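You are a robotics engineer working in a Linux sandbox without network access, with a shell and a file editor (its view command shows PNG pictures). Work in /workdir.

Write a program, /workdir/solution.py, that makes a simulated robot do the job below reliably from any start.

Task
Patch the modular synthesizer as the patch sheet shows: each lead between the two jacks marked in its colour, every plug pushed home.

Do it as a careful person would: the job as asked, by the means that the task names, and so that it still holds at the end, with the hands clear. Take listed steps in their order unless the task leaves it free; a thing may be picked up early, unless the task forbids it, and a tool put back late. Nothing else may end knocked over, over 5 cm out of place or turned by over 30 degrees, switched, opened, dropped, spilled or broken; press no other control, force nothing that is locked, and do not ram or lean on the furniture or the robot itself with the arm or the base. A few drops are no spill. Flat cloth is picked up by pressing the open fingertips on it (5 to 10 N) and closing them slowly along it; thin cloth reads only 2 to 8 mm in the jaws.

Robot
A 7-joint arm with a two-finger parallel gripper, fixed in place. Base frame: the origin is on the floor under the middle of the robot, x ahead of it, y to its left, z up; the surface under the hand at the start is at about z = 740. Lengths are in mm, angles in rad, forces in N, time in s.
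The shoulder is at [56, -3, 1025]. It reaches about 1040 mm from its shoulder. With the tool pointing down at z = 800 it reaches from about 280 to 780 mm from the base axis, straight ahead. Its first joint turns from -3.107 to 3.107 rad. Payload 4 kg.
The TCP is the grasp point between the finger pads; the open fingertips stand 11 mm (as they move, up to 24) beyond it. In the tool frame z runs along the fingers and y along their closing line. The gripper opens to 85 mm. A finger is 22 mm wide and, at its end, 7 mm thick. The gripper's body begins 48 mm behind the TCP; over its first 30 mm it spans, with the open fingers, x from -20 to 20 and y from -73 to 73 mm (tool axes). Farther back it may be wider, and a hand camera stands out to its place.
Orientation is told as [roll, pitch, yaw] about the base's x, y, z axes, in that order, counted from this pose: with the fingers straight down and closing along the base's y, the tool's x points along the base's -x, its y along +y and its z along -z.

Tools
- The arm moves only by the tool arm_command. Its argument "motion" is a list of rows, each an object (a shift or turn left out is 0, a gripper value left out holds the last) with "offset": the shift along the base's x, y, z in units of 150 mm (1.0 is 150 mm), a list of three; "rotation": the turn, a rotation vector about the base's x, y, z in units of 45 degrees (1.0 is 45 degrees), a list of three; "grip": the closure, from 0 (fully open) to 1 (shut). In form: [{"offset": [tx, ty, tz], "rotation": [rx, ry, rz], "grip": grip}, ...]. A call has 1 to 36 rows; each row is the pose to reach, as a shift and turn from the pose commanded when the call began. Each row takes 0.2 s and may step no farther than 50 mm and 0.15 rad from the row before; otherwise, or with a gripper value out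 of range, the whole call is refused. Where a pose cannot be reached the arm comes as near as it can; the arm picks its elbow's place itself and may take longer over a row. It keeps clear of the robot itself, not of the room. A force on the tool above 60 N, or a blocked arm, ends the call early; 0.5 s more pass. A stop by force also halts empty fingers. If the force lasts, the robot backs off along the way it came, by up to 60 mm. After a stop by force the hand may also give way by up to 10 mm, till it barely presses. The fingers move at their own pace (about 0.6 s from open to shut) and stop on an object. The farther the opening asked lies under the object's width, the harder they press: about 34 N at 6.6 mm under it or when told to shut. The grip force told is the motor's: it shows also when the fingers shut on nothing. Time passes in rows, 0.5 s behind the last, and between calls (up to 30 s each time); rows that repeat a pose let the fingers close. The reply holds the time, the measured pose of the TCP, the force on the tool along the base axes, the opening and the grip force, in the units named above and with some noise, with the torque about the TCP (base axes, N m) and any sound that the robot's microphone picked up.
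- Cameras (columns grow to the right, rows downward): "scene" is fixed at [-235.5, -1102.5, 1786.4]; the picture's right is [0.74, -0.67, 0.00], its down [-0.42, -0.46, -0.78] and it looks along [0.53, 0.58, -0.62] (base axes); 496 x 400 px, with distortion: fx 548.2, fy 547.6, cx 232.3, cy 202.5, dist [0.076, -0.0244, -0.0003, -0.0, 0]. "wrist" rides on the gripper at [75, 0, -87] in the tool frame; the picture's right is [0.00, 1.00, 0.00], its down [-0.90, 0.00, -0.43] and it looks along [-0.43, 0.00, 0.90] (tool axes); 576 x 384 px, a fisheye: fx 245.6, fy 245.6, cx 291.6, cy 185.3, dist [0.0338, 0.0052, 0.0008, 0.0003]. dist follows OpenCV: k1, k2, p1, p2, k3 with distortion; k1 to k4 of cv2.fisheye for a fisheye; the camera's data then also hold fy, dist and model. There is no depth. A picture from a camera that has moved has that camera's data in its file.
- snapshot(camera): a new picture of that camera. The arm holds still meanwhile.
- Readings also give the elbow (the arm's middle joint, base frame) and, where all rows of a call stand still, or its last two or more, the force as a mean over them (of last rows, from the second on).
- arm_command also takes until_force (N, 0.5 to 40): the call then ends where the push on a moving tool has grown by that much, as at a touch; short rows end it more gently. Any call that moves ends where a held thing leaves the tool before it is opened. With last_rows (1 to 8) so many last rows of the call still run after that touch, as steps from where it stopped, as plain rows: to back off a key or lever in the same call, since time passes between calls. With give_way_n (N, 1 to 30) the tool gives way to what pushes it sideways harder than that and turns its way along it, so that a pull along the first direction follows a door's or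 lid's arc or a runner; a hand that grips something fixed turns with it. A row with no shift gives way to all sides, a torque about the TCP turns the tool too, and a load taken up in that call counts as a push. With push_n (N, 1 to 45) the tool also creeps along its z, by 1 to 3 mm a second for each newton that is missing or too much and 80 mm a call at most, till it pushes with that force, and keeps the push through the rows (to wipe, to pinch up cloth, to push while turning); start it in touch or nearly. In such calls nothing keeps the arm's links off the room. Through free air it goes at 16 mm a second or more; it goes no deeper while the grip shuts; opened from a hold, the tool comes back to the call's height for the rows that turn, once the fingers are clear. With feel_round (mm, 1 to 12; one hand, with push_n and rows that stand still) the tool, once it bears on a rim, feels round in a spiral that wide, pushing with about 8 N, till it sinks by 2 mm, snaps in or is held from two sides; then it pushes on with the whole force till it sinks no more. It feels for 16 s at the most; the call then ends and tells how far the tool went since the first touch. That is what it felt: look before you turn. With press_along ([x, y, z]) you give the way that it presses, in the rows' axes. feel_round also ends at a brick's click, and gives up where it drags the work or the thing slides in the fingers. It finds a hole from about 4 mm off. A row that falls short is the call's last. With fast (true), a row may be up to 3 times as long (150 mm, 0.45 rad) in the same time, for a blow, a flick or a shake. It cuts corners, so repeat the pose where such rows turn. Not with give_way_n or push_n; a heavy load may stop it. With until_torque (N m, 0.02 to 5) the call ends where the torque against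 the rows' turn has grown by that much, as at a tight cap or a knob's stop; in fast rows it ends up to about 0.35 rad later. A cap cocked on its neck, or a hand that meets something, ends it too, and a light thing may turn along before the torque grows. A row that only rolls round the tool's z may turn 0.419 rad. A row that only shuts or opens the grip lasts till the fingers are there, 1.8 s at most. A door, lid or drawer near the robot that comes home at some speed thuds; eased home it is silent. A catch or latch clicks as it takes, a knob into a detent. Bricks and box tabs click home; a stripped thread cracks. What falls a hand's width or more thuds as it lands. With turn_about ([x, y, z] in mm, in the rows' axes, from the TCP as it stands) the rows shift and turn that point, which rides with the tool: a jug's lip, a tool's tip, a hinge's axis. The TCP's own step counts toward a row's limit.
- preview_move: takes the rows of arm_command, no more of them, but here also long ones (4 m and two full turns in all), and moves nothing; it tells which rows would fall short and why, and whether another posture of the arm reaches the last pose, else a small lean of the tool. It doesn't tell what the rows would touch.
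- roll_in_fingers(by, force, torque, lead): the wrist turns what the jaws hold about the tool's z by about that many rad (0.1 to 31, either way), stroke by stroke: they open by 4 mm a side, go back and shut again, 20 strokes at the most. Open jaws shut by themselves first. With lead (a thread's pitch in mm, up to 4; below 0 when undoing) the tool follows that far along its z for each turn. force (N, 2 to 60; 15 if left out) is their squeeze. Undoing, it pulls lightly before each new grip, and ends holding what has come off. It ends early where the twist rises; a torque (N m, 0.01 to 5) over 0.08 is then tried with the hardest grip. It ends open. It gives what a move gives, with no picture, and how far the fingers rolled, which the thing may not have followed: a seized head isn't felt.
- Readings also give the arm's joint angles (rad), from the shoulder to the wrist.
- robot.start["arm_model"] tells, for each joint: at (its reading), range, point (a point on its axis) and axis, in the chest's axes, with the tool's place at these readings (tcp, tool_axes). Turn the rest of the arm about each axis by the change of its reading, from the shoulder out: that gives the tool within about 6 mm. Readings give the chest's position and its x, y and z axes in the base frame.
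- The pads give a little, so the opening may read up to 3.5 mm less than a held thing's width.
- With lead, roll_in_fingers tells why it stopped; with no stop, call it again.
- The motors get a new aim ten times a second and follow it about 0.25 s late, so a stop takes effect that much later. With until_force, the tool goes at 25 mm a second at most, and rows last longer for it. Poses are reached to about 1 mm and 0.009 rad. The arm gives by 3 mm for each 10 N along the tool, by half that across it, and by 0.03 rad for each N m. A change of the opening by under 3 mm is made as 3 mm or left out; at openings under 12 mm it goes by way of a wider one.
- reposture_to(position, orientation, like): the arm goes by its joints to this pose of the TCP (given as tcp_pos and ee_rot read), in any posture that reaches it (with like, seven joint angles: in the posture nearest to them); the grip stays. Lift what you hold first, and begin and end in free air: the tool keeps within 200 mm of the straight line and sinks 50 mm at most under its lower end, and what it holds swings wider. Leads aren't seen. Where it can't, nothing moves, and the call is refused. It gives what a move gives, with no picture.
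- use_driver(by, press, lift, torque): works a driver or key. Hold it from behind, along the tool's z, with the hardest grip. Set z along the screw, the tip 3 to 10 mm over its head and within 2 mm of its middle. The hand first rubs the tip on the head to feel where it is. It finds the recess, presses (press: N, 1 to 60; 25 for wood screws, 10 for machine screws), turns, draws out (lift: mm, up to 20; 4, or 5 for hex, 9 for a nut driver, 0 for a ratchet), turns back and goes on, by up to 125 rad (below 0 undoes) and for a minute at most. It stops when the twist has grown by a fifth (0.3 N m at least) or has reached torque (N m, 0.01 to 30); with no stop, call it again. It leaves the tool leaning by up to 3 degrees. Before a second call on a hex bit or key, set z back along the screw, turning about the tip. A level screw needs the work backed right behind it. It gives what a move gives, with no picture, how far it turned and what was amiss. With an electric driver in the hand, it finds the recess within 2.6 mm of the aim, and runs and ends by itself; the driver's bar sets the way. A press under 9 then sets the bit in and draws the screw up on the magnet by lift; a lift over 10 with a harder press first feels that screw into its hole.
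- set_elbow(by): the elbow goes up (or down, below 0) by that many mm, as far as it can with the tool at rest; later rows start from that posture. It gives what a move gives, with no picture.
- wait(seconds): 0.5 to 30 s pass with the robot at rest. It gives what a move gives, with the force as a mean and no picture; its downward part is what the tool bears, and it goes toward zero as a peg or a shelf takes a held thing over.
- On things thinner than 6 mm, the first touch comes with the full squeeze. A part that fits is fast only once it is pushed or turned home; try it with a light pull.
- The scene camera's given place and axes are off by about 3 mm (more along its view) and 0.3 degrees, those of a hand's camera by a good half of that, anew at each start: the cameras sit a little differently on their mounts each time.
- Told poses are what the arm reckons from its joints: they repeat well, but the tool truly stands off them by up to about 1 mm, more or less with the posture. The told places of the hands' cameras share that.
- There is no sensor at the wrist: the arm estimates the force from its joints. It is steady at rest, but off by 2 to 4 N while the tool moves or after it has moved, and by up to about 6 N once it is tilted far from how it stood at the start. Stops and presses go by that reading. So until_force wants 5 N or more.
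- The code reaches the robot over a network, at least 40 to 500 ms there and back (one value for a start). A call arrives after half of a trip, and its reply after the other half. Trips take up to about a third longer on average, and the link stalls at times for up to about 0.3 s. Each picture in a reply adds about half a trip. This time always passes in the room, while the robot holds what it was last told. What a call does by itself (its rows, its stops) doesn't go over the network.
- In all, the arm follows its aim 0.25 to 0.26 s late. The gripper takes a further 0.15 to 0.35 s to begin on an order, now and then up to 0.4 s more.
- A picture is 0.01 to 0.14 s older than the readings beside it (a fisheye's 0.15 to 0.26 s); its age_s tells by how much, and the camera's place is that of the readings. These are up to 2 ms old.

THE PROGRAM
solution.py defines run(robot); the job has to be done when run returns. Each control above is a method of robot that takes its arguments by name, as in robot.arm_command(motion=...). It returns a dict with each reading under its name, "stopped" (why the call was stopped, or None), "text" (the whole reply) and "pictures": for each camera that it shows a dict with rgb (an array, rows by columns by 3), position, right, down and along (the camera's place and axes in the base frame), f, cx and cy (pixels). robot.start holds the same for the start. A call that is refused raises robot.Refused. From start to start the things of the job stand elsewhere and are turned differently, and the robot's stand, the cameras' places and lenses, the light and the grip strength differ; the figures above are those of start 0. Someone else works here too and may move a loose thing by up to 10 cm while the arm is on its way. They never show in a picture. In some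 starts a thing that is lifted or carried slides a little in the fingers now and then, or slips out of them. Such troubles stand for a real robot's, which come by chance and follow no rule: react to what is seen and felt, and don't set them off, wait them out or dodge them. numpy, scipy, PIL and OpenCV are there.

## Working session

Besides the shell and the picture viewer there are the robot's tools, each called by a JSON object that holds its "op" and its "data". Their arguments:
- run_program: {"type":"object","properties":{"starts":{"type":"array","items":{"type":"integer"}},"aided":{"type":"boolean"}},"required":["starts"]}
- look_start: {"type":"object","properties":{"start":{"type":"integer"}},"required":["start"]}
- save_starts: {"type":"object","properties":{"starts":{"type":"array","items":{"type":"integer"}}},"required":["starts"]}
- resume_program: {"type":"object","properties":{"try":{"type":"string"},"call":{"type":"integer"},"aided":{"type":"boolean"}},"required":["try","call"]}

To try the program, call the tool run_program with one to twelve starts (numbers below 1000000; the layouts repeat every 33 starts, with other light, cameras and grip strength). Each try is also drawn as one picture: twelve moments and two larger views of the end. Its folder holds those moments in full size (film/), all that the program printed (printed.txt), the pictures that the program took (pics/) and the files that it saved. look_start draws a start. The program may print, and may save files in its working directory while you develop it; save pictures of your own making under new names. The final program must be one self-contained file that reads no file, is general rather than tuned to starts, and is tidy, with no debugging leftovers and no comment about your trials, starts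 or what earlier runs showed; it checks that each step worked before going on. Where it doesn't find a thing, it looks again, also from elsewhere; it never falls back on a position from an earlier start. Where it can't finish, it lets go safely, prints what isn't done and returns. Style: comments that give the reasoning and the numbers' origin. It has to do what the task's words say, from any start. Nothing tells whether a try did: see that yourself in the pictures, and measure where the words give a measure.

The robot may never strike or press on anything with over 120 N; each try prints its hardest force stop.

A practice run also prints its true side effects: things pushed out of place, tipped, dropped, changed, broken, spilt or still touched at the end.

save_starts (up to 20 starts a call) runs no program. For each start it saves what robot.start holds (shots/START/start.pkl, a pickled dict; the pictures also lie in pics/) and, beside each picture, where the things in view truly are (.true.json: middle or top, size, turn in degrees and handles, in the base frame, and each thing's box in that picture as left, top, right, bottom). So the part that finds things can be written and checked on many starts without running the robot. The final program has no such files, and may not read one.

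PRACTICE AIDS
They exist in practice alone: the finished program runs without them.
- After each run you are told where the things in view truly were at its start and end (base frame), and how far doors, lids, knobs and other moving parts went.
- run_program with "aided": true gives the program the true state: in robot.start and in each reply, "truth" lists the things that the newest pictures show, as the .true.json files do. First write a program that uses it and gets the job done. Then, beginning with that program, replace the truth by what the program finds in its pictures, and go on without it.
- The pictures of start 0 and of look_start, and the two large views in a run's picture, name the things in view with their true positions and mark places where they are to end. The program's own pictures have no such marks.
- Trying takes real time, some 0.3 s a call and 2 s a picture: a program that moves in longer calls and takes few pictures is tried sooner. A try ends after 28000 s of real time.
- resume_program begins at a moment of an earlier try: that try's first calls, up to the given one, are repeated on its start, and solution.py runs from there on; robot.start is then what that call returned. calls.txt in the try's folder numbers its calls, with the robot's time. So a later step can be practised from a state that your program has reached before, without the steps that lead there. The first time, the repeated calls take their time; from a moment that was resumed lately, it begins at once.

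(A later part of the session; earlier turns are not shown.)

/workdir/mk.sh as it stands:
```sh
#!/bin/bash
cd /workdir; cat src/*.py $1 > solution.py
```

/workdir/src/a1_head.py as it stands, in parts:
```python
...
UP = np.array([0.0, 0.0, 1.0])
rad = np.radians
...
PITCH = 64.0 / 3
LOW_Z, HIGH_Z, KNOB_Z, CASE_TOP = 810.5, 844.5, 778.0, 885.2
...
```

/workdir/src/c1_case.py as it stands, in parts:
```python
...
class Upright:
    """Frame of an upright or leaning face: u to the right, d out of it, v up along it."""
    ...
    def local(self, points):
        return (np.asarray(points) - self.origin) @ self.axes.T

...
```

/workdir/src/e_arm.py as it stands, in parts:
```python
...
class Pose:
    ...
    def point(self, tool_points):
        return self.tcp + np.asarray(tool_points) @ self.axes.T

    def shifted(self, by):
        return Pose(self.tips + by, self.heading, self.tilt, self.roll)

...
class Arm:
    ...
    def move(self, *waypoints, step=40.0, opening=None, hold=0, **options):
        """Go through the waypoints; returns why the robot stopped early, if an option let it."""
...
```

```bash
cd /workdir; for d in 004_start26 005_start26 006_start26 006_start59 007_start26; do echo "== $d"; grep -v "{'name" runs/$d/printed.txt | cut -c1-220 | head -60; done; cat runs/011_start33/calls.txt | tail -20
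```

```text
== 004_start26
t: 7.8
tcp_pos: [520.2, -10.1, 999.8]
ee_rot: [-0.002, -0.004, -3.14]
force: [1.4, -0.4, -1.6]
wrist_torque: [0.01, 0.38, 0.06]
grip_width: 85.1
gripper_force: 0.0
joint angles: [-0.005, 0.4, 0.031, 1.506, -0.014, 1.239, 0.038]
elbow: [223.9, -6.2, 1412.0]
chest position: [-0.1, 0.0, 1024.7]
chest axes: [[1.0, 0.0, 0.0], [0.0, 1.0, 0.0], [0.0, 0.0, 1.0]]
go [541.  -22.3 900. ] -> [540.6, -22.4, 900.1] [0.0, 0.789, 3.006] F [1.8, -2.2, -1.7] w 85.1 0.1 t 10.5 None [] q [0.34, 0.4, 0.405, 2.428, 0.093, -0.442, -0.262] 5.1
snap wrist 2.8 None
go [580.7 -27.6 850. ] -> [580.6, -27.2, 850.0] [-0.002, 1.045, 3.007] F [-0.1, -1.3, -2.2] w 85.1 0.1 t 12.4 None [] q [0.298, 0.833, 0.368, 2.499, -0.014, -1.175, -0.316] 2.3
snap wrist 2.8 None
go [614.9  78.9 810. ] -> [614.8, 79.2, 810.1] [0.018, 1.224, 3.032] F [1.9, -2.3, -3.0] w 85.1 0.0 t 14.1 None [] q [0.606, 1.107, 0.251, 2.325, -0.489, -1.342, -0.342] 2.1
snap wrist 3.5 None
go [605.1   4.5 810. ] -> [605.3, 3.8, 810.2] [-0.019, 1.224, 2.995] F [2.1, -1.2, -1.9] w 85.1 0.2 t 15.6 None [] q [0.422, 1.155, 0.337, 2.417, -0.257, -1.511, -0.433] 1.7
snap wrist 2.2 None
go [595.9 -64.9 810. ] -> [596.2, -64.4, 809.5] [-0.002, 1.219, 3.007] F [1.8, -0.7, -1.5] w 85.1 0.1 t 17.1 None [] q [0.246, 1.197, 0.442, 2.45, -0.04, -1.637, -0.457] 1.8
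snap wrist 2.1 None
go [ 586.2 -139.2  810. ] -> [585.7, -139.4, 810.2] [0.014, 1.225, 3.021] F [3.1, -0.2, -1.8] w 85.1 0.1 t 18.7 None [] q [0.058, 1.239, 0.581, 2.429, 0.195, -1.744, -0.475] 1.5
snap wrist 2.2 None
go [ 590.1 -109.5  810. ] -> [590.2, -110.0, 810.2] [-0.01, 1.218, -2.843] F [0.9, -1.4, -1.1] w 85.1 0.0 t 20.6 None [] q [-0.138, 1.225, 0.705, 2.241, 0.819, -1.838, -0.312] 2.6
snap wrist 3.4 None
go [611.   49.1 810. ] -> [610.9, 49.5, 810.3] [0.014, 1.222, 2.59] F [0.9, -1.0, -5.5] w 85.1 0.1 t 23.7 None [] q [0.386, 1.094, -0.276, 2.072, -1.107, -1.442, 0.113] 3.8
snap wrist 2.6 None
go [590.6 -28.9 860. ] -> [590.7, -28.7, 859.8] [-1.29, 0.647, 1.883] F [1.2, -0.7, -1.5] w 85.1 0.0 t 26.5 None [] q [-0.351, 1.112, -0.061, 2.471, 0.443, -1.723, -0.665] 4.2
snap wrist 3.5 None
go [590.6 -28.9 860. ] -> [590.5, -28.9, 860.4] [-0.012, 1.047, 3.0] F [1.9, -2.0, -3.1] w 85.1 0.0 t 29.0 None [] q [0.127, 0.766, 0.152, 2.466, -0.079, -1.119, -0.136] 2.5
snap wrist 1.9 None
go [590.6 -28.9 860. ] -> [591.0, -28.8, 859.6] [1.295, 0.649, -2.143] F [1.1, 0.0, -4.0] w 85.1 0.1 t 31.5 None [] q [0.648, 1.121, 0.396, 2.407, -0.693, -1.353, 0.394] 2.8
snap wrist 2.9 None
go [590.6 -28.9 860. ] -> [590.5, -28.8, 860.2] [0.011, 1.049, 3.023] F [1.8, -1.7, -2.1] w 85.1 0.2 t 34.0 None [] q [0.143, 0.768, 0.169, 2.466, -0.079, -1.119, -0.136] 2.9
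snap wrist 1.9 None
go [ 580.7  -27.6 1000. ] -> [580.5, -27.9, 1000.0] [0.0, 0.436, 3.007] F [2.2, -1.4, -2.7] w 85.1 0.0 t 37.0 None [] q [0.204, 0.276, 0.298, 1.798, -0.084, 0.644, -0.012] 3.2
snap wrist 2.7 None
go [ 729.4  -47.1 1000. ] -> [729.9, -47.4, 998.7] [0.0, 0.436, 3.007] F [1.6, -1.9, -1.4] w 85.1 0.2 t 38.9 None [] q [0.086, 0.611, 0.257, 1.264, -0.173, 0.85, 0.045] 1.7
snap wrist 1.8 None
go [ 610.4 -414.7  970. ] -> [610.2, -415.1, 971.1] [0.009, 1.046, 3.019] F [2.1, -3.9, -2.4] w 85.1 0.2 t 42.1 None [] q [-1.511, 0.942, -1.026, 1.702, -0.349, 0.033, 1.29] 4.5
snap wrist 3.5 None
go [ 679.8 -423.9  950. ] -> [679.5, -423.5, 949.9] [0.002, 1.309, 3.018] F [2.1, -2.8, -1.4] w 85.1 0.0 t 43.6 None [] q [-1.499, 1.389, -1.309, 1.63, -0.166, -0.201, 1.51] 2.2
snap wrist 2.4 None
== 005_start26
t: 6.8
tcp_pos: [600.5, -200.2, 950.2]
ee_rot: [-0.002, 0.0, -3.14]
force: [1.9, -0.4, -1.4]
wrist_torque: [0.09, 0.38, 0.05]
grip_width: 85.1
gripper_force: 0.0
joint angles: [-0.333, 0.707, 0.047, 1.136, -0.033, 1.299, 0.38]
elbow: [316.9, -95.2, 1344.0]
chest position: [-0.1, 0.0, 1024.7]
chest axes: [[1.0, 0.0, 0.0], [0.0, 1.0, 0.0], [0.0, 0.0, 1.0]]
go [ 696.  -283.   803.5] -> [695.0, -283.2, 803.4] [0.0, 0.171, 3.14] F [0.1, -2.8, 0.0] w 25.3 0.1 t 8.8 None [] q [-0.454, 1.035, 0.005, 0.967, -0.096, 0.988, 0.501] 4.5
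snap wrist 2.1 None
go [ 696.  -283.   776.5] -> [696.2, -282.9, 776.5] [0.0, 0.171, 3.14] F [1.7, -0.8, -2.0] w 25.3 0.1 t 10.5 None [] q [-0.452, 1.072, 0.003, 0.979, -0.096, 0.939, 0.504] 3.2
go [ 696.2 -282.9  775. ] -> [696.4, -282.5, 774.5] [0.002, 0.182, -3.142] F [2.5, -0.8, -0.8] w 25.3 0.1 t 11.7 None [] q [-0.454, 1.068, 0.0, 0.997, -0.098, 0.916, 0.508] 2.9
go [ 696.4 -282.5  773. ] -> [696.8, -282.7, 774.3] [-0.004, 0.176, 3.142] F [1.8, -0.5, -1.7] w 25.3 0.0 t 12.9 None [] q [-0.456, 1.073, -0.002, 0.983, -0.099, 0.932, 0.508] 4.2
go [ 696.8 -282.7  772.8] -> [696.9, -282.5, 773.7] [0.004, 0.171, -3.142] F [1.3, -0.7, 0.7] w 25.3 0.1 t 14.1 None [] q [-0.449, 1.077, 0.005, 0.977, -0.094, 0.935, 0.503] 4.2
go [ 696.9 -282.5  772.2] -> [697.0, -281.8, 773.1] [-0.002, 0.178, -3.141] F [0.8, 0.5, 3.7] w 25.3 0.2 t 15.2 None [] q [-0.454, 1.073, 0.0, 0.988, -0.099, 0.923, 0.508] 4.2
snap wrist 1.9 None
go [ 696.  -283.   773.5] -> [696.3, -282.7, 773.1] [0.002, 0.174, -3.14] F [3.6, 1.1, 0.9] w 25.5 0.7 t 16.4 None [] q [-0.452, 1.073, 0.003, 0.986, -0.096, 0.925, 0.506] 3.0
go [ 696.3 -282.7  773.1] -> [695.4, -283.0, 773.6] [0.002, 0.174, -3.14] F [2.7, -1.1, 3.9] w 10.3 28.9 t 17.4 None [] q [-0.454, 1.072, 0.002, 0.988, -0.096, 0.925, 0.508] 3.0
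t: 17.4
tcp_pos: [695.4, -283.0, 773.6]
ee_rot: [0.002, 0.174, -3.14]
force: [2.7, -1.1, 3.9]
wrist_torque: [0.45, 0.49, 0.18]
grip_width: 10.3
gripper_force: 28.9
joint angles: [-0.454, 1.072, 0.002, 0.988, -0.096, 0.925, 0.508]
elbow: [390.0, -167.0, 1226.0]
joints allow a turn about the tool's z of: [4.014, -2.967]
chest position: [-0.2, 0.1, 1024.7]
chest axes: [[1.0, 0.0, 0.0001], [0.0, 1.0, -0.0001], [-0.0001, 0.0001, 1.0]]
snap wrist 1.8 None
go [ 695.4 -283.   873.6] -> [695.5, -284.0, 870.7] [-0.003, 0.173, 3.14] F [1.8, 0.4, -0.3] w 10.3 28.8 t 19.1 None [] q [-0.456, 0.967, 0.005, 0.887, -0.091, 1.134, 0.489] 6.7
snap wrist 3.0 None
snap scene 1.7 None
go [ 518.4 -132.2  868.5] -> [518.5, -132.1, 869.0] [-0.001, 0.173, 2.995] F [2.0, -1.4, -2.1] w 10.3 29.0 t 21.9 None [] q [-0.267, 0.496, 0.047, 1.854, -0.089, 0.623, 0.23] 10.0
go [ 518.4 -132.2  828.5] -> [518.0, -131.6, 827.4] [0.003, 0.178, 2.986] F [2.2, -1.4, -1.4] w 10.3 28.4 t 23.1 None [] q [-0.267, 0.569, 0.044, 1.904, -0.098, 0.492, 0.229] 4.2
snap wrist 2.4 None
snap scene 1.6 None
go [ 594.1 -143.6  828.5] -> [594.3, -144.3, 829.1] [-0.002, 0.176, 2.995] F [0.9, 0.2, 1.0] w 10.3 28.8 t 25.1 None [] q [-0.25, 0.695, 0.049, 1.627, -0.096, 0.649, 0.209] 6.0
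snap wrist 1.8 None
go [ 596.8 -144.7  829.1] -> [597.1, -144.2, 828.9] [-0.002, 0.176, 2.995] F [1.8, -1.4, -0.2] w 10.3 28.9 t 26.5 None [] q [-0.248, 0.7, 0.051, 1.616, -0.096, 0.656, 0.208] 3.9
go [ 599.6 -144.6  828.9] -> [598.1, -144.2, 829.6] [0.003, 0.168, 2.997] F [-1.0, 0.5, 1.4] w 10.3 28.4 t 27.6 None [] q [-0.239, 0.703, 0.056, 1.602, -0.091, 0.672, 0.201] 3.0
go [ 600.6 -144.6  829.6] -> [598.6, -143.6, 829.8] [-0.005, 0.169, 2.99] F [-5.1, 0.7, 2.4] w 10.3 28.0 t 28.8 None [] q [-0.246, 0.705, 0.052, 1.599, -0.098, 0.675, 0.202] 3.6
go [ 601.1 -144.   829.8] -> [598.5, -143.5, 829.7] [0.004, 0.171, 2.995] F [-8.7, 3.1, 4.6] w 10.3 29.0 t 30.0 None [] q [-0.236, 0.703, 0.058, 1.604, -0.091, 0.668, 0.197] 3.5
go [ 601.  -143.9  829.7] -> [598.6, -143.4, 829.8] [0.0, 0.169, 2.988] F [-12.2, 3.9, 6.0] w 10.3 28.7 t 31.2 None [] q [-0.239, 0.705, 0.058, 1.6, -0.094, 0.674, 0.195] 3.0
go [ 601.1 -143.8  829.8] -> [605.6, -144.8, 829.9] [-0.004, 0.187, 2.993] F [-6.1, 2.7, 1.6] w 10.3 28.7 t 32.4 None [] q [-0.246, 0.709, 0.049, 1.595, -0.098, 0.658, 0.204] 3.7
go [ 608.1 -145.2  829.9] -> [607.1, -144.6, 830.5] [0.003, 0.169, 2.993] F [-9.1, 4.1, 4.3] w 10.3 28.8 t 33.6 None [] q [-0.234, 0.717, 0.059, 1.569, -0.091, 0.689, 0.192] 3.6
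go [ 609.6 -145.   830.5] -> [607.5, -144.8, 830.6] [-0.002, 0.168, 2.997] F [-13.2, 4.9, 6.3] w 10.3 29.0 t 34.7 None [] q [-0.239, 0.719, 0.056, 1.564, -0.093, 0.695, 0.199] 3.4
go [ 610.  -145.2  830.6] -> [611.3, -145.5, 830.5] [0.002, 0.176, 2.992] F [-7.7, 2.7, 4.0] w 10.3 28.9 t 35.9 None [] q [-0.236, 0.723, 0.058, 1.56, -0.094, 0.686, 0.192] 4.6
depth 13.31875519811151
t: 35.9
tcp_pos: [611.3, -145.5, 830.5]
ee_rot: [0.002, 0.176, 2.992]
force: [-7.7, 2.7, 4.0]
mean force: [-7.67, 2.62, 4.03]
wrist_torque: [0.07, 0.26, 0.1]
grip_width: 10.3
== 006_start26
wall 1798073246.27547
go [ 696.  -311.   803.5] err [0.8 0.4 0.9] [-2.  2. -1.] F [0.8, -2.0, -1.1] w 24.8 t 9.1 None [] {} 3.5
go [ 696.  -311.   803.5] err [ 0.1 -0.4 -0.1] [-2.  2. -1.] F [-0.1, -1.6, -3.0] w 24.8 t 10.7 None [] {} 1.5
go [ 696.  -311.   803.5] err [ 0.1 -0.2 -0.1] [-2.  2. -1.] F [-0.1, -1.6, -2.9] w 24.8 t 11.4 None [] {} 1.1
go [ 696.  -311.   803.5] err [ 0.1 -0.2 -0.1] [-2.  2. -1.] F [-0.1, -1.5, -2.8] w 24.8 t 12.2 None [] {} 1.1
go [ 696.  -311.   773.5] err [-0.4 -0.4  1.2] [-2.  1. -1.] F [1.1, -1.9, 0.2] w 24.8 t 13.2 None [] {} 2.5
go [ 696.  -311.   773.5] err [-0.1  0.1  0.4] [ 0.  1. -0.] F [2.1, -0.1, -0.9] w 10.8 t 14.4 None [] {} 4.0
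go [ 696.  -311.   873.5] err [-0.7  0.4 -0.6] [ 0.  2. -1.] F [2.2, -0.8, -3.1] w 10.8 t 15.6 None [] {} 4.7
go [531.1 -47.8 868.5] err [ -3.  -12.3   1.9] [-14.  -2. -21.] F [-0.3, -16.7, 1.2] w 10.3 t 18.0 None [] {} 14.9
go [605.8 -59.  828.5] err [-76.8  -1.6  39.6] [-13.  13. -12.] F [2.4, -0.8, 0.4] w 10.3 t 19.0 stopped in row 2: the force on the tool passed its limit at 60 N (the readings are from after the stop); the commanded pose
go [529.  -60.6 868.1] err [ 0.9 -0.6  0. ] [-12.  14. -12.] F [0.4, -1.3, 1.8] w 10.3 t 19.8 None ['stops so far: 1, the hardest at 60 N'] {} 3.0
offset 0 0
go [605.8 -59.  828.5] err [-72.6  -4.5  35.1] [  2.  12. -10.] F [0.7, -3.8, 1.6] w 10.3 t 20.8 stopped in row 2: the force on the tool passed its limit at 60 N (the readings are from after the stop); the commanded pose
    at [-76.1  15.2  35.1] F [1.3 3.7 1.6]
go [629.5 -62.6 828.5] err [-91.1  -3.7  35.8] [49. 70.  6.] F [-2.1, -2.4, -0.7] w 10.3 t 24.1 stopped in row 14: the force on the tool passed its limit at 64 N (the readings are from after the stop); the commanded pose
    at [-70.5  17.2  35.8] F [-1.7  2.7 -0.7]
go [605.8 -59.  828.5] err [-67.1  -7.5  35.3] [77. 95. 26.] F [-4.3, -3.2, 4.3] w 10.3 t 26.0 stopped in row 7: the force on the tool passed its limit at 66 N (the readings are from after the stop); the commanded pose i
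    at [-70.2  17.3  35.3] F [-3.8  3.8  4.3]
offset 1.5 0
go [605.5 -60.5 828.5] err [-67.2  -6.   34.7] [125. 156.  36.] F [1.6, -3.3, 0.0] w 10.3 t 27.0 stopped in row 2: the force on the tool passed its limit at 80 N (the readings are from after the stop); the commanded pose
    at [-70.6  17.4  34.7] F [2.1 3.  0. ]
go [629.3 -64.1 828.5] err [-88.3  -3.2  34.8] [181. 233.  53.] F [-3.1, -1.6, 3.0] w 10.3 t 30.7 stopped in row 16: the arm was blocked (hand on something outside); the commanded pose is now the measured one ['stops so 
    at [-67.8  17.8  34.8] F [-2.8  2.   3. ]
go [605.5 -60.5 828.5] err [-65.7  -6.3  34.6] [248. 311.  66.] F [-3.6, -3.0, 6.7] w 10.3 t 33.0 stopped in row 9: the arm was blocked (hand on something outside); the commanded pose is now the measured one ['stops so f
    at [-69.1  17.5  34.6] F [-3.1  3.5  6.7]
offset -1.5 0
go [606.  -57.6 828.5] err [-67.9  -8.3  35.4] [324. 452.  74.] F [-0.4, -2.5, 3.4] w 10.3 t 34.3 stopped in row 2: the arm was blocked (hand on something outside); the commanded pose is now the measured one ['stops so f
    at [-70.9  16.8  35.4] F [-0.   2.5  3.4]
go [629.7 -61.1 828.5] err [-51.   -4.   36.8] [376. 534.  97.] F [-3.5, -3.2, 4.2] w 10.3 t 39.6 stopped in row 24: the arm was blocked (hand on something outside); the commanded pose is now the measured one ['stops so 
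    at [-30.9  10.   36.8] F [-3.   3.7  4.2]
go [606.  -57.6 828.5] err [-27.6  -7.3  36.8] [415. 568. 115.] F [-3.1, -1.9, 3.8] w 10.3 t 41.8 stopped in row 6: the arm was blocked (hand on something outside); the commanded pose is now the measured one ['stops so f
    at [-31.2   9.9  36.8] F [-2.8  2.3  3.8]
offset 0 1.5
go [605.8 -59.  830. ] err [-27.9  -5.9  36. ] [452. 621. 137.] F [-0.4, -3.1, 6.8] w 10.3 t 43.2 stopped in row 2: the force on the tool passed its limit at 60 N (the readings are from after the stop); the commanded pos
    at [-31.7   9.9  37.5] F [0.1 3.1 6.8]
go [629.5 -62.6 830. ] err [-13.2 -12.6  33.1] [465. 592. 166.] F [-6.3, -0.6, 3.1] w 10.3 t 47.5 stopped in row 17: the force on the tool passed its limit at 60 N (the readings are from after the stop); the commanded po
    at [ 7.8 14.4 34.6] F [-6.1  1.5  3.1]
go [605.8 -59.  830. ] err [  7.7 -11.7  16.8] [449. 501. 140.] F [-3.3, -12.4, 24.3] w 10.3 t 49.1 None ['stops so far: 12, the hardest at 80 N'] {} 7.1
    at [ 4.4 10.4 18.3] F [-1.4 12.8 24.3]
offset 0 -1.5
go [605.8 -59.  827. ] err [  7.6 -11.5  17.7] [445. 484. 137.] F [-9.1, -12.7, 24.9] w 10.3 t 49.9 None ['stops so far: 12, the hardest at 80 N'] {} 2.8
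    at [ 4.3 10.2 16.2] F [-7.1 13.9 24.9]
go [629.5 -62.6 827. ] err [  8.6 -15.2  17.3] [444. 497. 162.] F [-29.3, -14.3, 20.1] w 10.3 t 52.0 None ['stops so far: 12, the hardest at 80 N'] {} 7.9
    at [29.8 13.7 15.8] F [-26.9  18.5  20.1]
go [605.8 -59.  827. ] err [ 10.5 -10.   16.9] [454. 497. 135.] F [7.1, -9.1, 14.8] w 10.3 t 53.4 None ['stops so far: 12, the hardest at 80 N'] {} 5.2
    at [ 6.9  8.3 15.4] F [ 8.4  7.9 14.8]
offset 2.5 0
go [605.4 -61.5 828.5] err [10.6 -8.1 15.9] [453. 503. 139.] F [5.4, -9.1, 20.0] w 10.3 t 54.2 None ['stops so far: 12, the hardest at 80 N'] {} 4.3
    at [ 6.7  8.9 15.9] F [ 6.7  8.2 20. ]
go [629.1 -65.1 828.5] err [  9.3 -12.1  16.3] [455. 504. 142.] F [-10.1, -10.3, 22.5] w 10.3 t 56.4 None ['stops so far: 12, the hardest at 80 N'] {} 7.6
    at [30.  13.1 16.3] F [-8.5 11.7 22.5]
go [605.4 -61.5 828.5] err [12.2 -9.1 16. ] [455. 507. 136.] F [7.0, -10.1, 23.6] w 10.3 t 57.8 None ['stops so far: 12, the hardest at 80 N'] {} 5.2
    at [ 8.4  9.7 16. ] F [ 8.4  8.9 23.6]
offset 0 2.5
go [605.8 -59.  831. ] err [ 11.4 -10.5  14.4] [461. 510. 129.] F [10.5, -11.4, 16.3] w 10.3 t 58.5 None ['stops so far: 12, the hardest at 80 N'] {} 3.6
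    at [ 7.9  8.6 16.9] F [12.1  9.7 16.3]
go [629.5 -62.6 831. ] err [12.2 -7.6 16.7] [443. 503. 135.] F [1.2, 1.2, -10.6] w 10.3 t 61.0 stopped in row 8: the force on the tool passed its limit at 60 N (the readings are from after the stop); the commanded pose i
    at [32.2  5.7 19.2] F [  1.   -1.4 -10.6]
go [605.8 -59.  831. ] err [ 5.7 -4.6 11. ] [437. 466. 135.] F [7.0, -5.9, 15.0] w 10.3 t 62.8 None ['stops so far: 13, the hardest at 80 N'] {} 8.3
    at [ 1.4  3.7 13.5] F [ 7.8  4.8 15. ]
== 006_start59
wall 1798073247.0039132
go [ 696.  -311.   803.5] err [0.9 0.3 0.1] [ 2.  1. -1.] F [1.8, 4.1, -0.3] w 24.9 t 9.1 None [] {} 3.7
go [ 696.  -311.   803.5] err [-0.2 -0.2  0. ] [-0. -1. -2.] F [2.0, 3.0, -1.9] w 24.9 t 10.1 None [] {} 1.3
go [ 696.  -311.   803.5] err [-0.1 -0.3  0. ] [-0. -1. -2.] F [2.0, 3.0, -1.9] w 24.9 t 11.1 None [] {} 1.2
go [ 696.  -311.   803.5] err [-0.1 -0.2  0. ] [-0. -1. -2.] F [2.0, 3.0, -1.9] w 24.9 t 12.1 None [] {} 1.5
go [ 696.  -311.   773.5] err [ 0.5 -0.4  1.2] [-0. -1. -2.] F [1.0, 2.1, 1.7] w 24.4 t 13.4 None [] {} 2.5
go [ 696.  -311.   773.5] err [-0.1 -0.4  0.5] [-0. -1. -2.] F [0.2, 2.2, 0.5] w 10.8 t 14.8 None [] {} 5.7
go [ 696.  -311.   873.5] err [-0.2  0.6 -0.8] [ 0.  1. -4.] F [1.3, 2.4, -2.1] w 10.8 t 16.3 None [] {} 6.9
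go [531.1 -47.8 868.5] err [ -2.4 -11.1   2.9] [-10.  -7. -16.] F [-3.1, -13.2, 3.8] w 10.3 t 18.9 None [] {} 14.7
go [605.8 -59.  828.5] err [-76.3  -0.8  42.5] [28. 37. 10.] F [-1.4, 1.7, -0.2] w 10.3 t 20.7 stopped in row 3: the force on the tool passed its limit at 86 N (the readings are from after the stop); the commanded pose i
go [529.5 -59.8 871. ] err [ 0.2 -0.1 -0.1] [28. 37.  8.] F [-3.5, 1.4, 3.4] w 10.3 t 21.7 None ['stops so far: 1, the hardest at 86 N'] {} 3.9
offset 0 0
go [605.8 -59.  828.5] err [-74.5  -2.   42.2] [ 72. 100.  28.] F [-0.2, 1.2, 0.1] w 10.3 t 23.0 stopped in row 2: the force on the tool passed its limit at 92 N (the readings are from after the stop); the commanded pose
    at [-78.3  13.   42.2] F [-0.4 -1.2  0.1]
go [629.5 -62.6 828.5] err [-94.2  -1.   41.8] [118. 169.  52.] F [-1.2, 0.9, 4.5] w 10.3 t 26.8 stopped in row 15: the force on the tool passed its limit at 63 N (the readings are from after the stop); the commanded pos
    at [-74.   15.   41.8] F [-1.3 -0.7  4.5]
go [605.8 -59.  828.5] err [-68.8  -5.5  41.6] [168. 234.  75.] F [-2.0, 0.9, 3.6] w 10.3 t 29.2 stopped in row 8: the force on the tool passed its limit at 64 N (the readings are from after the stop); the commanded pose
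    at [-72.2  15.6  41.6] F [-2.1 -0.6  3.6]
offset 1.5 0
go [605.5 -60.5 828.5] err [-68.3  -3.7  42.5] [235. 349.  92.] F [-1.2, -1.1, 2.3] w 10.3 t 30.5 stopped in row 2: the force on the tool passed its limit at 69 N (the readings are from after the stop); the commanded pos
    at [-72.   15.3  42.5] F [-1.   1.3  2.3]
go [629.3 -64.1 828.5] err [-87.3  -4.1  43.5] [278. 438. 108.] F [-1.6, -1.5, 1.2] w 10.3 t 34.4 stopped in row 16: the arm was blocked (hand on something outside); the commanded pose is now the measured one ['stops so 
    at [-66.7  18.5  43.5] F [-1.4  1.7  1.2]
go [605.5 -60.5 828.5] err [-61.1  -9.4  45.3] [332. 542. 120.] F [0.0, 1.3, 1.7] w 10.3 t 37.0 stopped in row 9: the arm was blocked (hand on something outside); the commanded pose is now the measured one ['stops so far
    at [-64.1  19.8  45.3] F [-0.2 -1.3  1.7]
offset -1.5 0
go [606.  -57.6 828.5] err [-61.6 -12.3  48.4] [387. 694. 129.] F [-0.7, -1.2, 3.3] w 10.3 t 38.5 stopped in row 2: the arm was blocked (hand on something outside); the commanded pose is now the measured one ['stops so f
    at [-64.1  19.8  48.4] F [-0.5  1.3  3.3]
go [629.7 -61.1 828.5] err [-59.4 -12.5  47.3] [412. 761. 141.] F [0.7, 0.5, -1.3] w 10.3 t 43.1 stopped in row 18: the force on the tool passed its limit at 65 N (the readings are from after the stop); the commanded pos
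    at [-37.9  19.7  47.3] F [ 0.6 -0.6 -1.3]
go [606.  -57.6 828.5] err [-35.8 -16.   47.1] [412. 761. 141.] F [0.7, 0.5, -1.2] w 10.3 t 44.0 None ['out of reach, approached as far as the arm can: row 1 (row 1: joint 6 at its end (1 is at the shoulder); short by 7.
    at [-38.   19.7  47.1] F [ 0.6 -0.6 -1.2]
offset 0 1.5
go [605.8 -59.  830. ] err [-35.  -15.5  46.9] [410. 748. 144.] F [0.2, 1.1, -0.8] w 10.3 t 45.0 None ['stops so far: 9, the hardest at 92 N'] {} 2.6
    at [-37.3  20.5  48.4] F [ 0.  -1.1 -0.8]
go [629.5 -62.6 830. ] err [-54.1 -13.1  48.1] [411. 734. 140.] F [-0.3, 0.7, -0.6] w 10.3 t 46.4 None ['out of reach, approached as far as the arm can: row 3 (row 3: joint 6 at its end (1 is at the shoulder); short by 5
    at [-32.5  21.   49.6] F [-0.4 -0.6 -0.6]
go [605.8 -59.  830. ] err [-53.9 -13.2  48.2] [412. 733. 137.] F [0.1, 0.2, 1.1] w 10.3 t 48.0 None ['stops so far: 9, the hardest at 92 N'] {} 5.5
    at [-56.3  21.   49.7] F [ 0.1 -0.2  1.1]
offset 0 -1.5
go [605.8 -59.  827. ] err [-53.9 -13.2  47.8] [412. 735. 138.] F [0.7, 2.3, 0.1] w 10.3 t 49.0 None ['stops so far: 9, the hardest at 92 N'] {} 3.3
    at [-56.3  21.   46.3] F [ 0.4 -2.4  0.1]
go [629.5 -62.6 827. ] err [-54.4 -13.1  47.5] [412. 733. 137.] F [-0.1, 1.3, 0.1] w 10.3 t 51.4 None ['stops so far: 9, the hardest at 92 N'] {} 9.7
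    at [-32.8  21.   46. ] F [-0.3 -1.3  0.1]
go [605.8 -59.  827. ] err [-53.7 -13.4  47.8] [412. 733. 137.] F [0.9, 0.7, -1.7] w 10.3 t 53.1 None ['stops so far: 9, the hardest at 92 N'] {} 6.2
    at [-56.1  21.2  46.3] F [ 0.8 -0.8 -1.7]
offset 2.5 0
go [605.4 -61.5 828.5] err [-53.9 -12.8  48.1] [412. 733. 137.] F [1.9, 1.7, -0.9] w 10.3 t 54.1 None ['stops so far: 9, the hardest at 92 N'] {} 3.5
    at [-56.4  23.1  48.1] F [ 1.6 -2.  -0.9]
go [629.1 -65.1 828.5] err [-54.1 -13.3  47.8] [412. 733. 137.] F [0.9, 2.4, -0.1] w 10.3 t 56.5 None ['stops so far: 9, the hardest at 92 N'] {} 9.0
    at [-32.5  23.7  47.8] F [ 0.5 -2.5 -0.1]
go [605.4 -61.5 828.5] err [-53.7 -13.4  48.1] [412. 733. 137.] F [1.8, 0.9, -0.1] w 10.3 t 58.1 None ['stops so far: 9, the hardest at 92 N'] {} 5.2
    at [-56.1  23.7  48.1] F [ 1.6 -1.2 -0.1]
offset 0 2.5
go [605.8 -59.  831. ] err [-53.9 -12.6  47.5] [410. 733. 139.] F [1.7, 1.9, -0.4] w 10.3 t 59.0 None ['stops so far: 9, the hardest at 92 N'] {} 4.0
    at [-56.4  20.4  50. ] F [ 1.4 -2.1 -0.4]
go [629.5 -62.6 831. ] err [-54.4 -12.8  47.6] [412. 735. 137.] F [0.4, 0.3, -1.2] w 10.3 t 61.4 None ['stops so far: 9, the hardest at 92 N'] {} 8.9
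    at [-32.9  20.7  50.1] F [ 0.4 -0.4 -1.2]
go [605.8 -59.  831. ] err [-53.8 -13.1  48. ] [410. 733. 139.] F [1.0, 1.5, 1.2] w 10.3 t 63.0 None ['stops so far: 9, the hardest at 92 N'] {} 6.8
    at [-56.2  20.9  50.5] F [ 0.8 -1.6  1.2]
== 007_start26
offset 0 0
   pre at [-3.2  0.4  0.2] F [ 1.5  0.1 -2.4] rot [5. 1. 3.] 20.4
     ["stopped in row 8: the force on the tool changed by as much as was asked; the commanded pose now lies on the row's line, as far along as the tool got"]
   in at [-0.1 -0.2  0.6] F [ 0.4 -1.9 -0.6] rot [3. 8. 3.] 22.6
offset 1.5 0
   pre at [-3.2  1.3 -0.9] F [ 3.1  1.3 -2.2] rot [-6. -6. -5.] 24.6
     ["stopped in row 8: the force on the tool changed by as much as was asked; the commanded pose now lies on the row's line, as far along as the tool got"]
   in at [-0.8  1.9 -1. ] F [ 0.  -1.7  0.2] rot [-2.  4. -7.] 26.7
offset -1.5 0
   pre at [-2.2 -1.4  0.1] F [ 0.8  1.9 -1.1] rot [-5. -8.  2.] 28.7
     ["stopped in row 8: the force on the tool changed by as much as was asked; the commanded pose now lies on the row's line, as far along as the tool got"]
   in at [ 0.2 -1.4  0.6] F [ 0.6 -0.1 -3. ] rot [-3. -3. -0.] 30.9
offset 0 1.5
   pre at [-1.6 -0.5  1.7] F [ 2.2 -0.6 -1.6] rot [ 2. -8. -1.] 32.8
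     ['heard: snap']
   in at [13.2 -0.8  1.8] F [-9.7 -1.4  2.1] rot [5. 3. 3.] 36.0
     ['heard: pop']
offset 0 -1.5
   pre at [-2.6 -0.5 -1.8] F [ 2.5  1.8 -0.6] rot [ 3. -9.  1.] 38.4
     ["stopped in row 7: the force on the tool changed by as much as was asked; the commanded pose now lies on the row's line, as far along as the tool got"]
   in at [-0.6 -0.7 -2.1] F [ 2.4  0.4 -1.7] rot [ 5. -0.  2.] 40.4
offset 2.5 0
   pre at [-2.2  2.5  0.5] F [ 2.5  2.5 -2.2] rot [-1. -5.  2.] 42.4
     ["stopped in row 8: the force on the tool changed by as much as was asked; the commanded pose now lies on the row's line, as far along as the tool got"]
   in at [-0.6  2.4 -0.1] F [ 1.2  0.6 -0.9] rot [1. 6. 0.] 44.6
offset 0 2.5
   pre at [-2.  -0.2  3.4] F [ 2.1 -0.4 -1.7] rot [ -5. -14.   2.] 46.5
     ['heard: snap']
   in at [13.1 -0.9  1.8] F [-8.3 -0.9 -0.3] rot [-2.  2.  4.] 49.7
     ['heard: pop']
    at [-2.3  2.4 -1.9] F [ 2.9  3.5 -0.7] rot [ -6. -12.   2.] 51.8
     ['the tool went since the first touch: [15.4, 1.5, 4.6]', 'heard: snap', 'stopped in row 1: it sank and bears again, or is held from two sides; the commanded pose is now the measured one']
25 62.9 s arm_command
26 63.1 s snapshot
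27 64.8 s arm_command
28 67.2 s arm_command
29 67.3 s snapshot
30 70.6 s arm_command
31 70.7 s snapshot
32 72.0 s arm_command
33 73.2 s arm_command
34 73.2 s snapshot
35 74.3 s arm_command
36 75.4 s arm_command
37 76.4 s arm_command
38 77.4 s arm_command
39 78.4 s arm_command
40 79.4 s arm_command
41 80.4 s arm_command
42 81.4 s arm_command
43 82.4 s arm_command
44 82.5 s snapshot
```

```bash
cd /workdir; cat mont.py; python3 -c "
import cv2,numpy as np
ims=[cv2.imread(f'runs/011_start33/pics/{n}_wrist.png') for n in ('037','040','043','055')]
ims=[cv2.resize(i[130:290,210:370],None,fx=4,fy=4,interpolation=cv2.INTER_CUBIC) for i in ims]
cv2.imwrite('v/a.png',np.vstack([np.hstack(ims[:2]),np.hstack(ims[2:])]))"
```

```text
import sys, cv2, numpy as np
def mont(files, out, cols=3, scale=1.0, crop=None):
    ims=[]
    for f in files:
        im=cv2.imread(f) if isinstance(f,str) else f
        if crop: im=im[crop[1]:crop[3],crop[0]:crop[2]]
        im=cv2.resize(im,None,fx=scale,fy=scale,interpolation=cv2.INTER_CUBIC)
        ims.append(im)
    h=max(i.shape[0] for i in ims); w=max(i.shape[1] for i in ims)
    rows=(len(ims)+cols-1)//cols
    M=np.zeros((rows*h,cols*w,3),np.uint8)
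    for k,i in enumerate(ims):
        M[k//cols*h:k//cols*h+i.shape[0],k%cols*w:k%cols*w+i.shape[1]]=i
    cv2.imwrite(out,M)
if __name__=='__main__':
    mont(sys.argv[4:],sys.argv[1],int(sys.argv[2]),float(sys.argv[3]))
```

View /workdir/v/a.png

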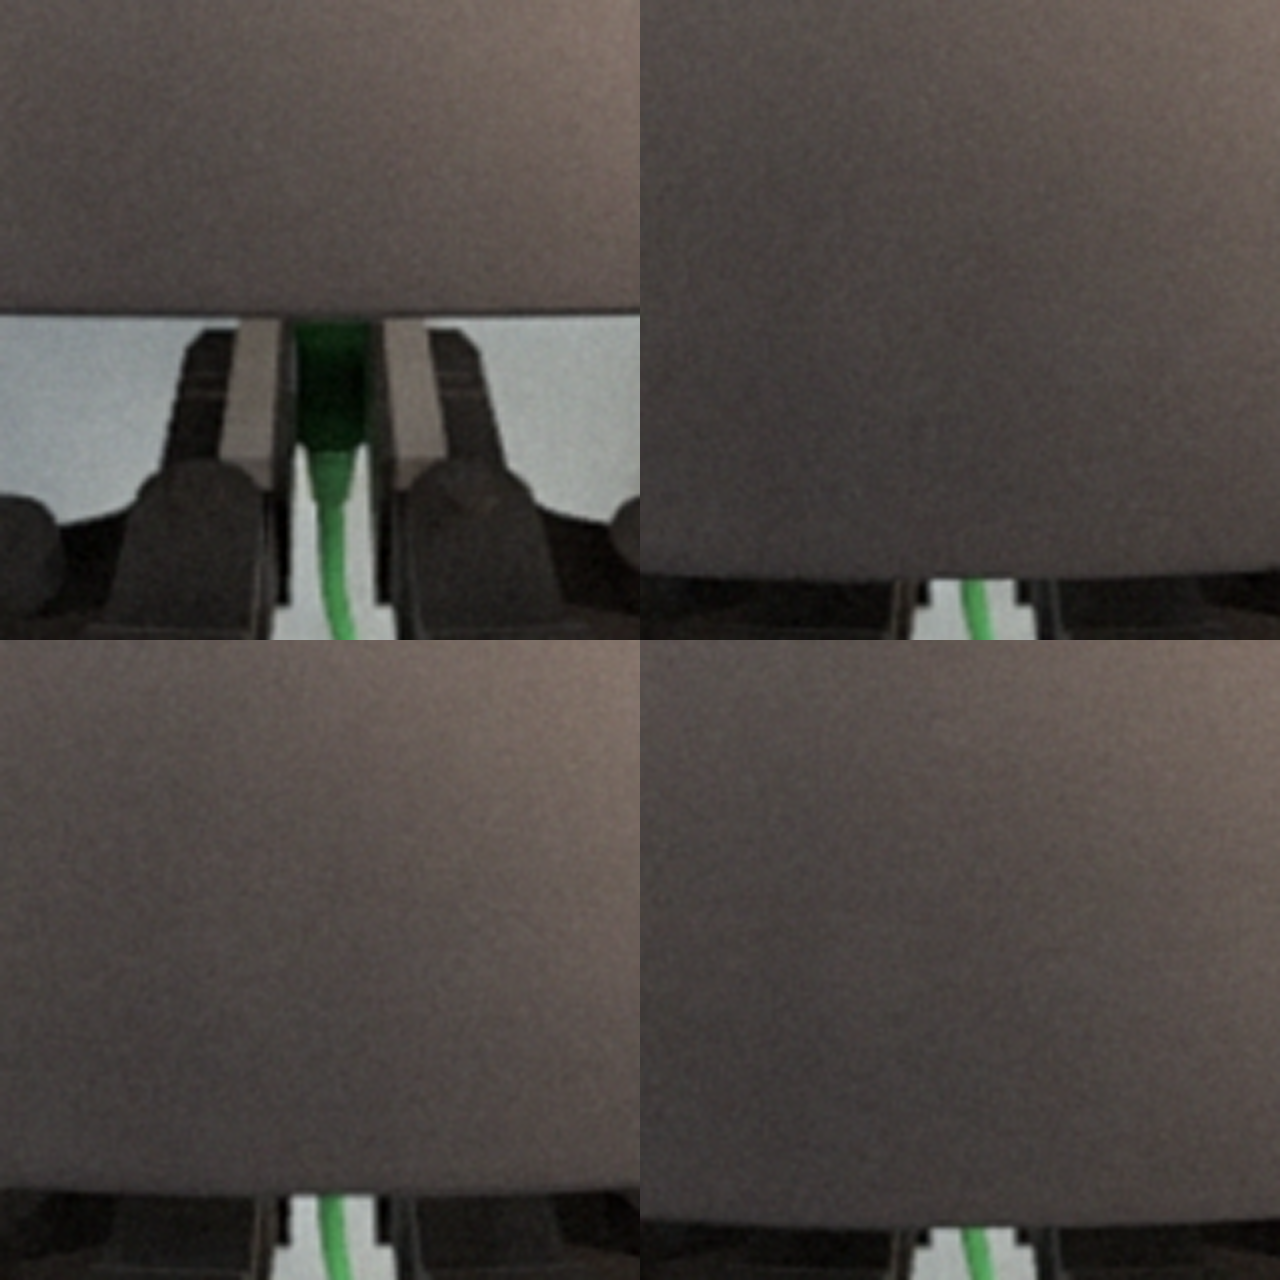

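```bash
cd /workdir; cat > exp/e2.py <<'EOF'


def run(robot):
    arm = Arm(robot); arm.opening = 0
    case = Upright(493.6, -113.6, rad(0.69))
    tip = np.array([3.9, 0, 23.8]) + 26 * np.array([np.cos(rad(10)), 0, np.sin(rad(10))])
    def show(tag):
        p = arm.pose
        print(tag, "tip", (case.local(p.point(tip)) - [6 * PITCH, 0, LOW_Z]).round(1), "aim", (case.local(arm.aim.point(tip)) - [6 * PITCH, 0, LOW_Z]).round(1),
              "h/t/r", np.degrees([p.heading, p.tilt, p.roll]).round(1),
              "F", (arm.force @ case.axes.T).round(1), "T", arm.reply["wrist_torque"], "w", arm.width, arm.heard, (arm.reply["stopped"] or "")[:50])
    show("start")
    bias = np.array([0.4, 1.4, 1.1])
    for i in range(12):
        f = arm.force @ case.axes.T - bias
        arm.move(arm.aim.shifted(1.5 * case.inward + (0.4 + 0.5 * f[2]) * UP + 0.3 * f[0] * case.right), hold=1)
        show(f"step {i}")
        if "snap" in arm.heard or -arm.force @ case.inward > 15:
            break
    show("end")
EOF
./mk.sh exp/e2.py
```

```text
(no output)
```

{"op": "resume_program", "data": {"try": "011_start33", "call": 33}}

```text
start 33: the program ran to its end; ended at 81 s after 8 calls; force stops 0; side effects: modular green a is still touched; picture: runs/012_start33/film.png
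truly, at the start (base frame, mm): red synthesizer lead middle [381.0, 107.0, 750.0]; red mini jack plug middle [504.0, 122.0, 753.0], turned -90.0 degrees; red mini jack plug middle [504.0, 92.0, 753.0], turned -90.0 degrees; orange synthesizer lead middle [381.0, -542.0, 750.0]; orange mini jack plug middle [504.0, -527.0, 753.0], turned -90.0 degrees; orange mini jack plug middle [504.0, -557.0, 753.0], turned -90.0 degrees; blue synthesizer lead middle [381.0, -426.0, 750.0]; blue mini jack plug middle [504.0, -411.0, 753.0], turned -90.0 degrees; blue mini jack plug middle [504.0, -441.0, 753.0], turned -90.0 degrees; purple synthesizer lead middle [381.0, -484.0, 750.0]; purple mini jack plug middle [504.0, -469.0, 753.0], turned -90.0 degrees; purple mini jack plug middle [504.0, -499.0, 753.0], turned -90.0 degrees; yellow synthesizer lead middle [381.0, 165.0, 750.0]; yellow mini jack plug middle [504.0, 180.0, 753.0], turned -90.0 degrees; yellow mini jack plug middle [504.0, 150.0, 753.0], turned -90.0 degrees; green synthesizer lead middle [381.0, -368.0, 750.0]
truly, at the end (base frame, mm): red synthesizer lead middle [381.0, 107.0, 750.0]; red mini jack plug middle [504.0, 122.0, 753.0], turned -90.0 degrees; red mini jack plug middle [504.0, 92.0, 753.0], turned -90.0 degrees; orange synthesizer lead middle [381.0, -542.0, 750.0]; orange mini jack plug middle [504.0, -527.0, 753.0], turned -90.0 degrees; orange mini jack plug middle [504.0, -557.0, 753.0], turned -90.0 degrees; blue synthesizer lead middle [381.0, -426.0, 750.0]; blue mini jack plug middle [504.0, -411.0, 753.0], turned -90.0 degrees; blue mini jack plug middle [504.0, -441.0, 753.0], turned -90.0 degrees; purple synthesizer lead middle [381.0, -484.0, 750.0]; purple mini jack plug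 middle [504.0, -469.0, 753.0], turned -90.0 degrees; purple mini jack plug middle [504.0, -499.0, 753.0], turned -90.0 degrees; yellow synthesizer lead middle [381.0, 165.0, 750.0]; yellow mini jack plug middle [504.0, 180.0, 753.0], turned -90.0 degrees; yellow mini jack plug middle [504.0, 150.0, 753.0], turned -90.0 degrees; green synthesizer lead middle [362.0, -287.0, 762.0]
start tip [ 0.2 -6.6 -0.9] aim [ 0.2 -6.6 -0.9] h/t/r [ 0.8  9.9 -0.1] F [1.  1.7 1.8] T [0.1, -0.04, 0.17] w 10.8  
step 0 tip [ 0.2 -6.6 -1. ] aim [ 0.3 -8.1 -0.2] h/t/r [0.7 9.8 0. ] F [0.4 4.1 2.8] T [0.1, -0.02, 0.18] w 10.8  
step 1 tip [ 0.2 -6.6 -0.9] aim [ 0.3 -9.6  1.1] h/t/r [0.6 9.4 0.1] F [ 0.6  5.4 -0.2] T [0.12, 0.05, 0.16] w 10.8  
step 2 tip [ 0.2 -6.6 -1. ] aim [  0.4 -11.1   0.8] h/t/r [0.6 9.3 0.1] F [0.2 8.3 2.3] T [0.13, 0.03, 0.18] w 10.8  
step 3 tip [ 0.3 -6.7 -1. ] aim [  0.3 -12.6   1.8] h/t/r [0.6 9.1 0.1] F [0.4 9.7 1.1] T [0.14, 0.04, 0.16] w 10.8  
step 4 tip [ 0.1 -7.2 -1. ] aim [  0.3 -14.1   2.2] h/t/r [0.6 8.9 0.2] F [ 0.5 11.1  0.3] T [0.09, 0.16, 0.17] w 10.8  
step 5 tip [ 0.2 -7.7 -1. ] aim [  0.3 -15.6   2.2] h/t/r [0.5 8.9 0.2] F [-0.3 13.6  2.9] T [0.02, 0.1, 0.13] w 10.8  
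step 6 tip [ 0.5 -7.8 -1.2] aim [  0.1 -17.1   3.5] h/t/r [0.5 8.5 0.3] F [ 0.  14.7  0.8] T [0.01, 0.22, 0.08] w 10.8  
step 7 tip [ 0.5 -7.9 -1.1] aim [  0.  -18.6   3.8] h/t/r [0.5 8.5 0.3] F [ 0.  15.   0.7] T [-0.01, 0.24, 0.06] w 10.8  
end tip [ 0.5 -7.9 -1.1] aim [  0.  -18.6   3.8] h/t/r [0.5 8.5 0.3] F [ 0.  15.   0.7] T [-0.01, 0.24, 0.06] w 10.8
```

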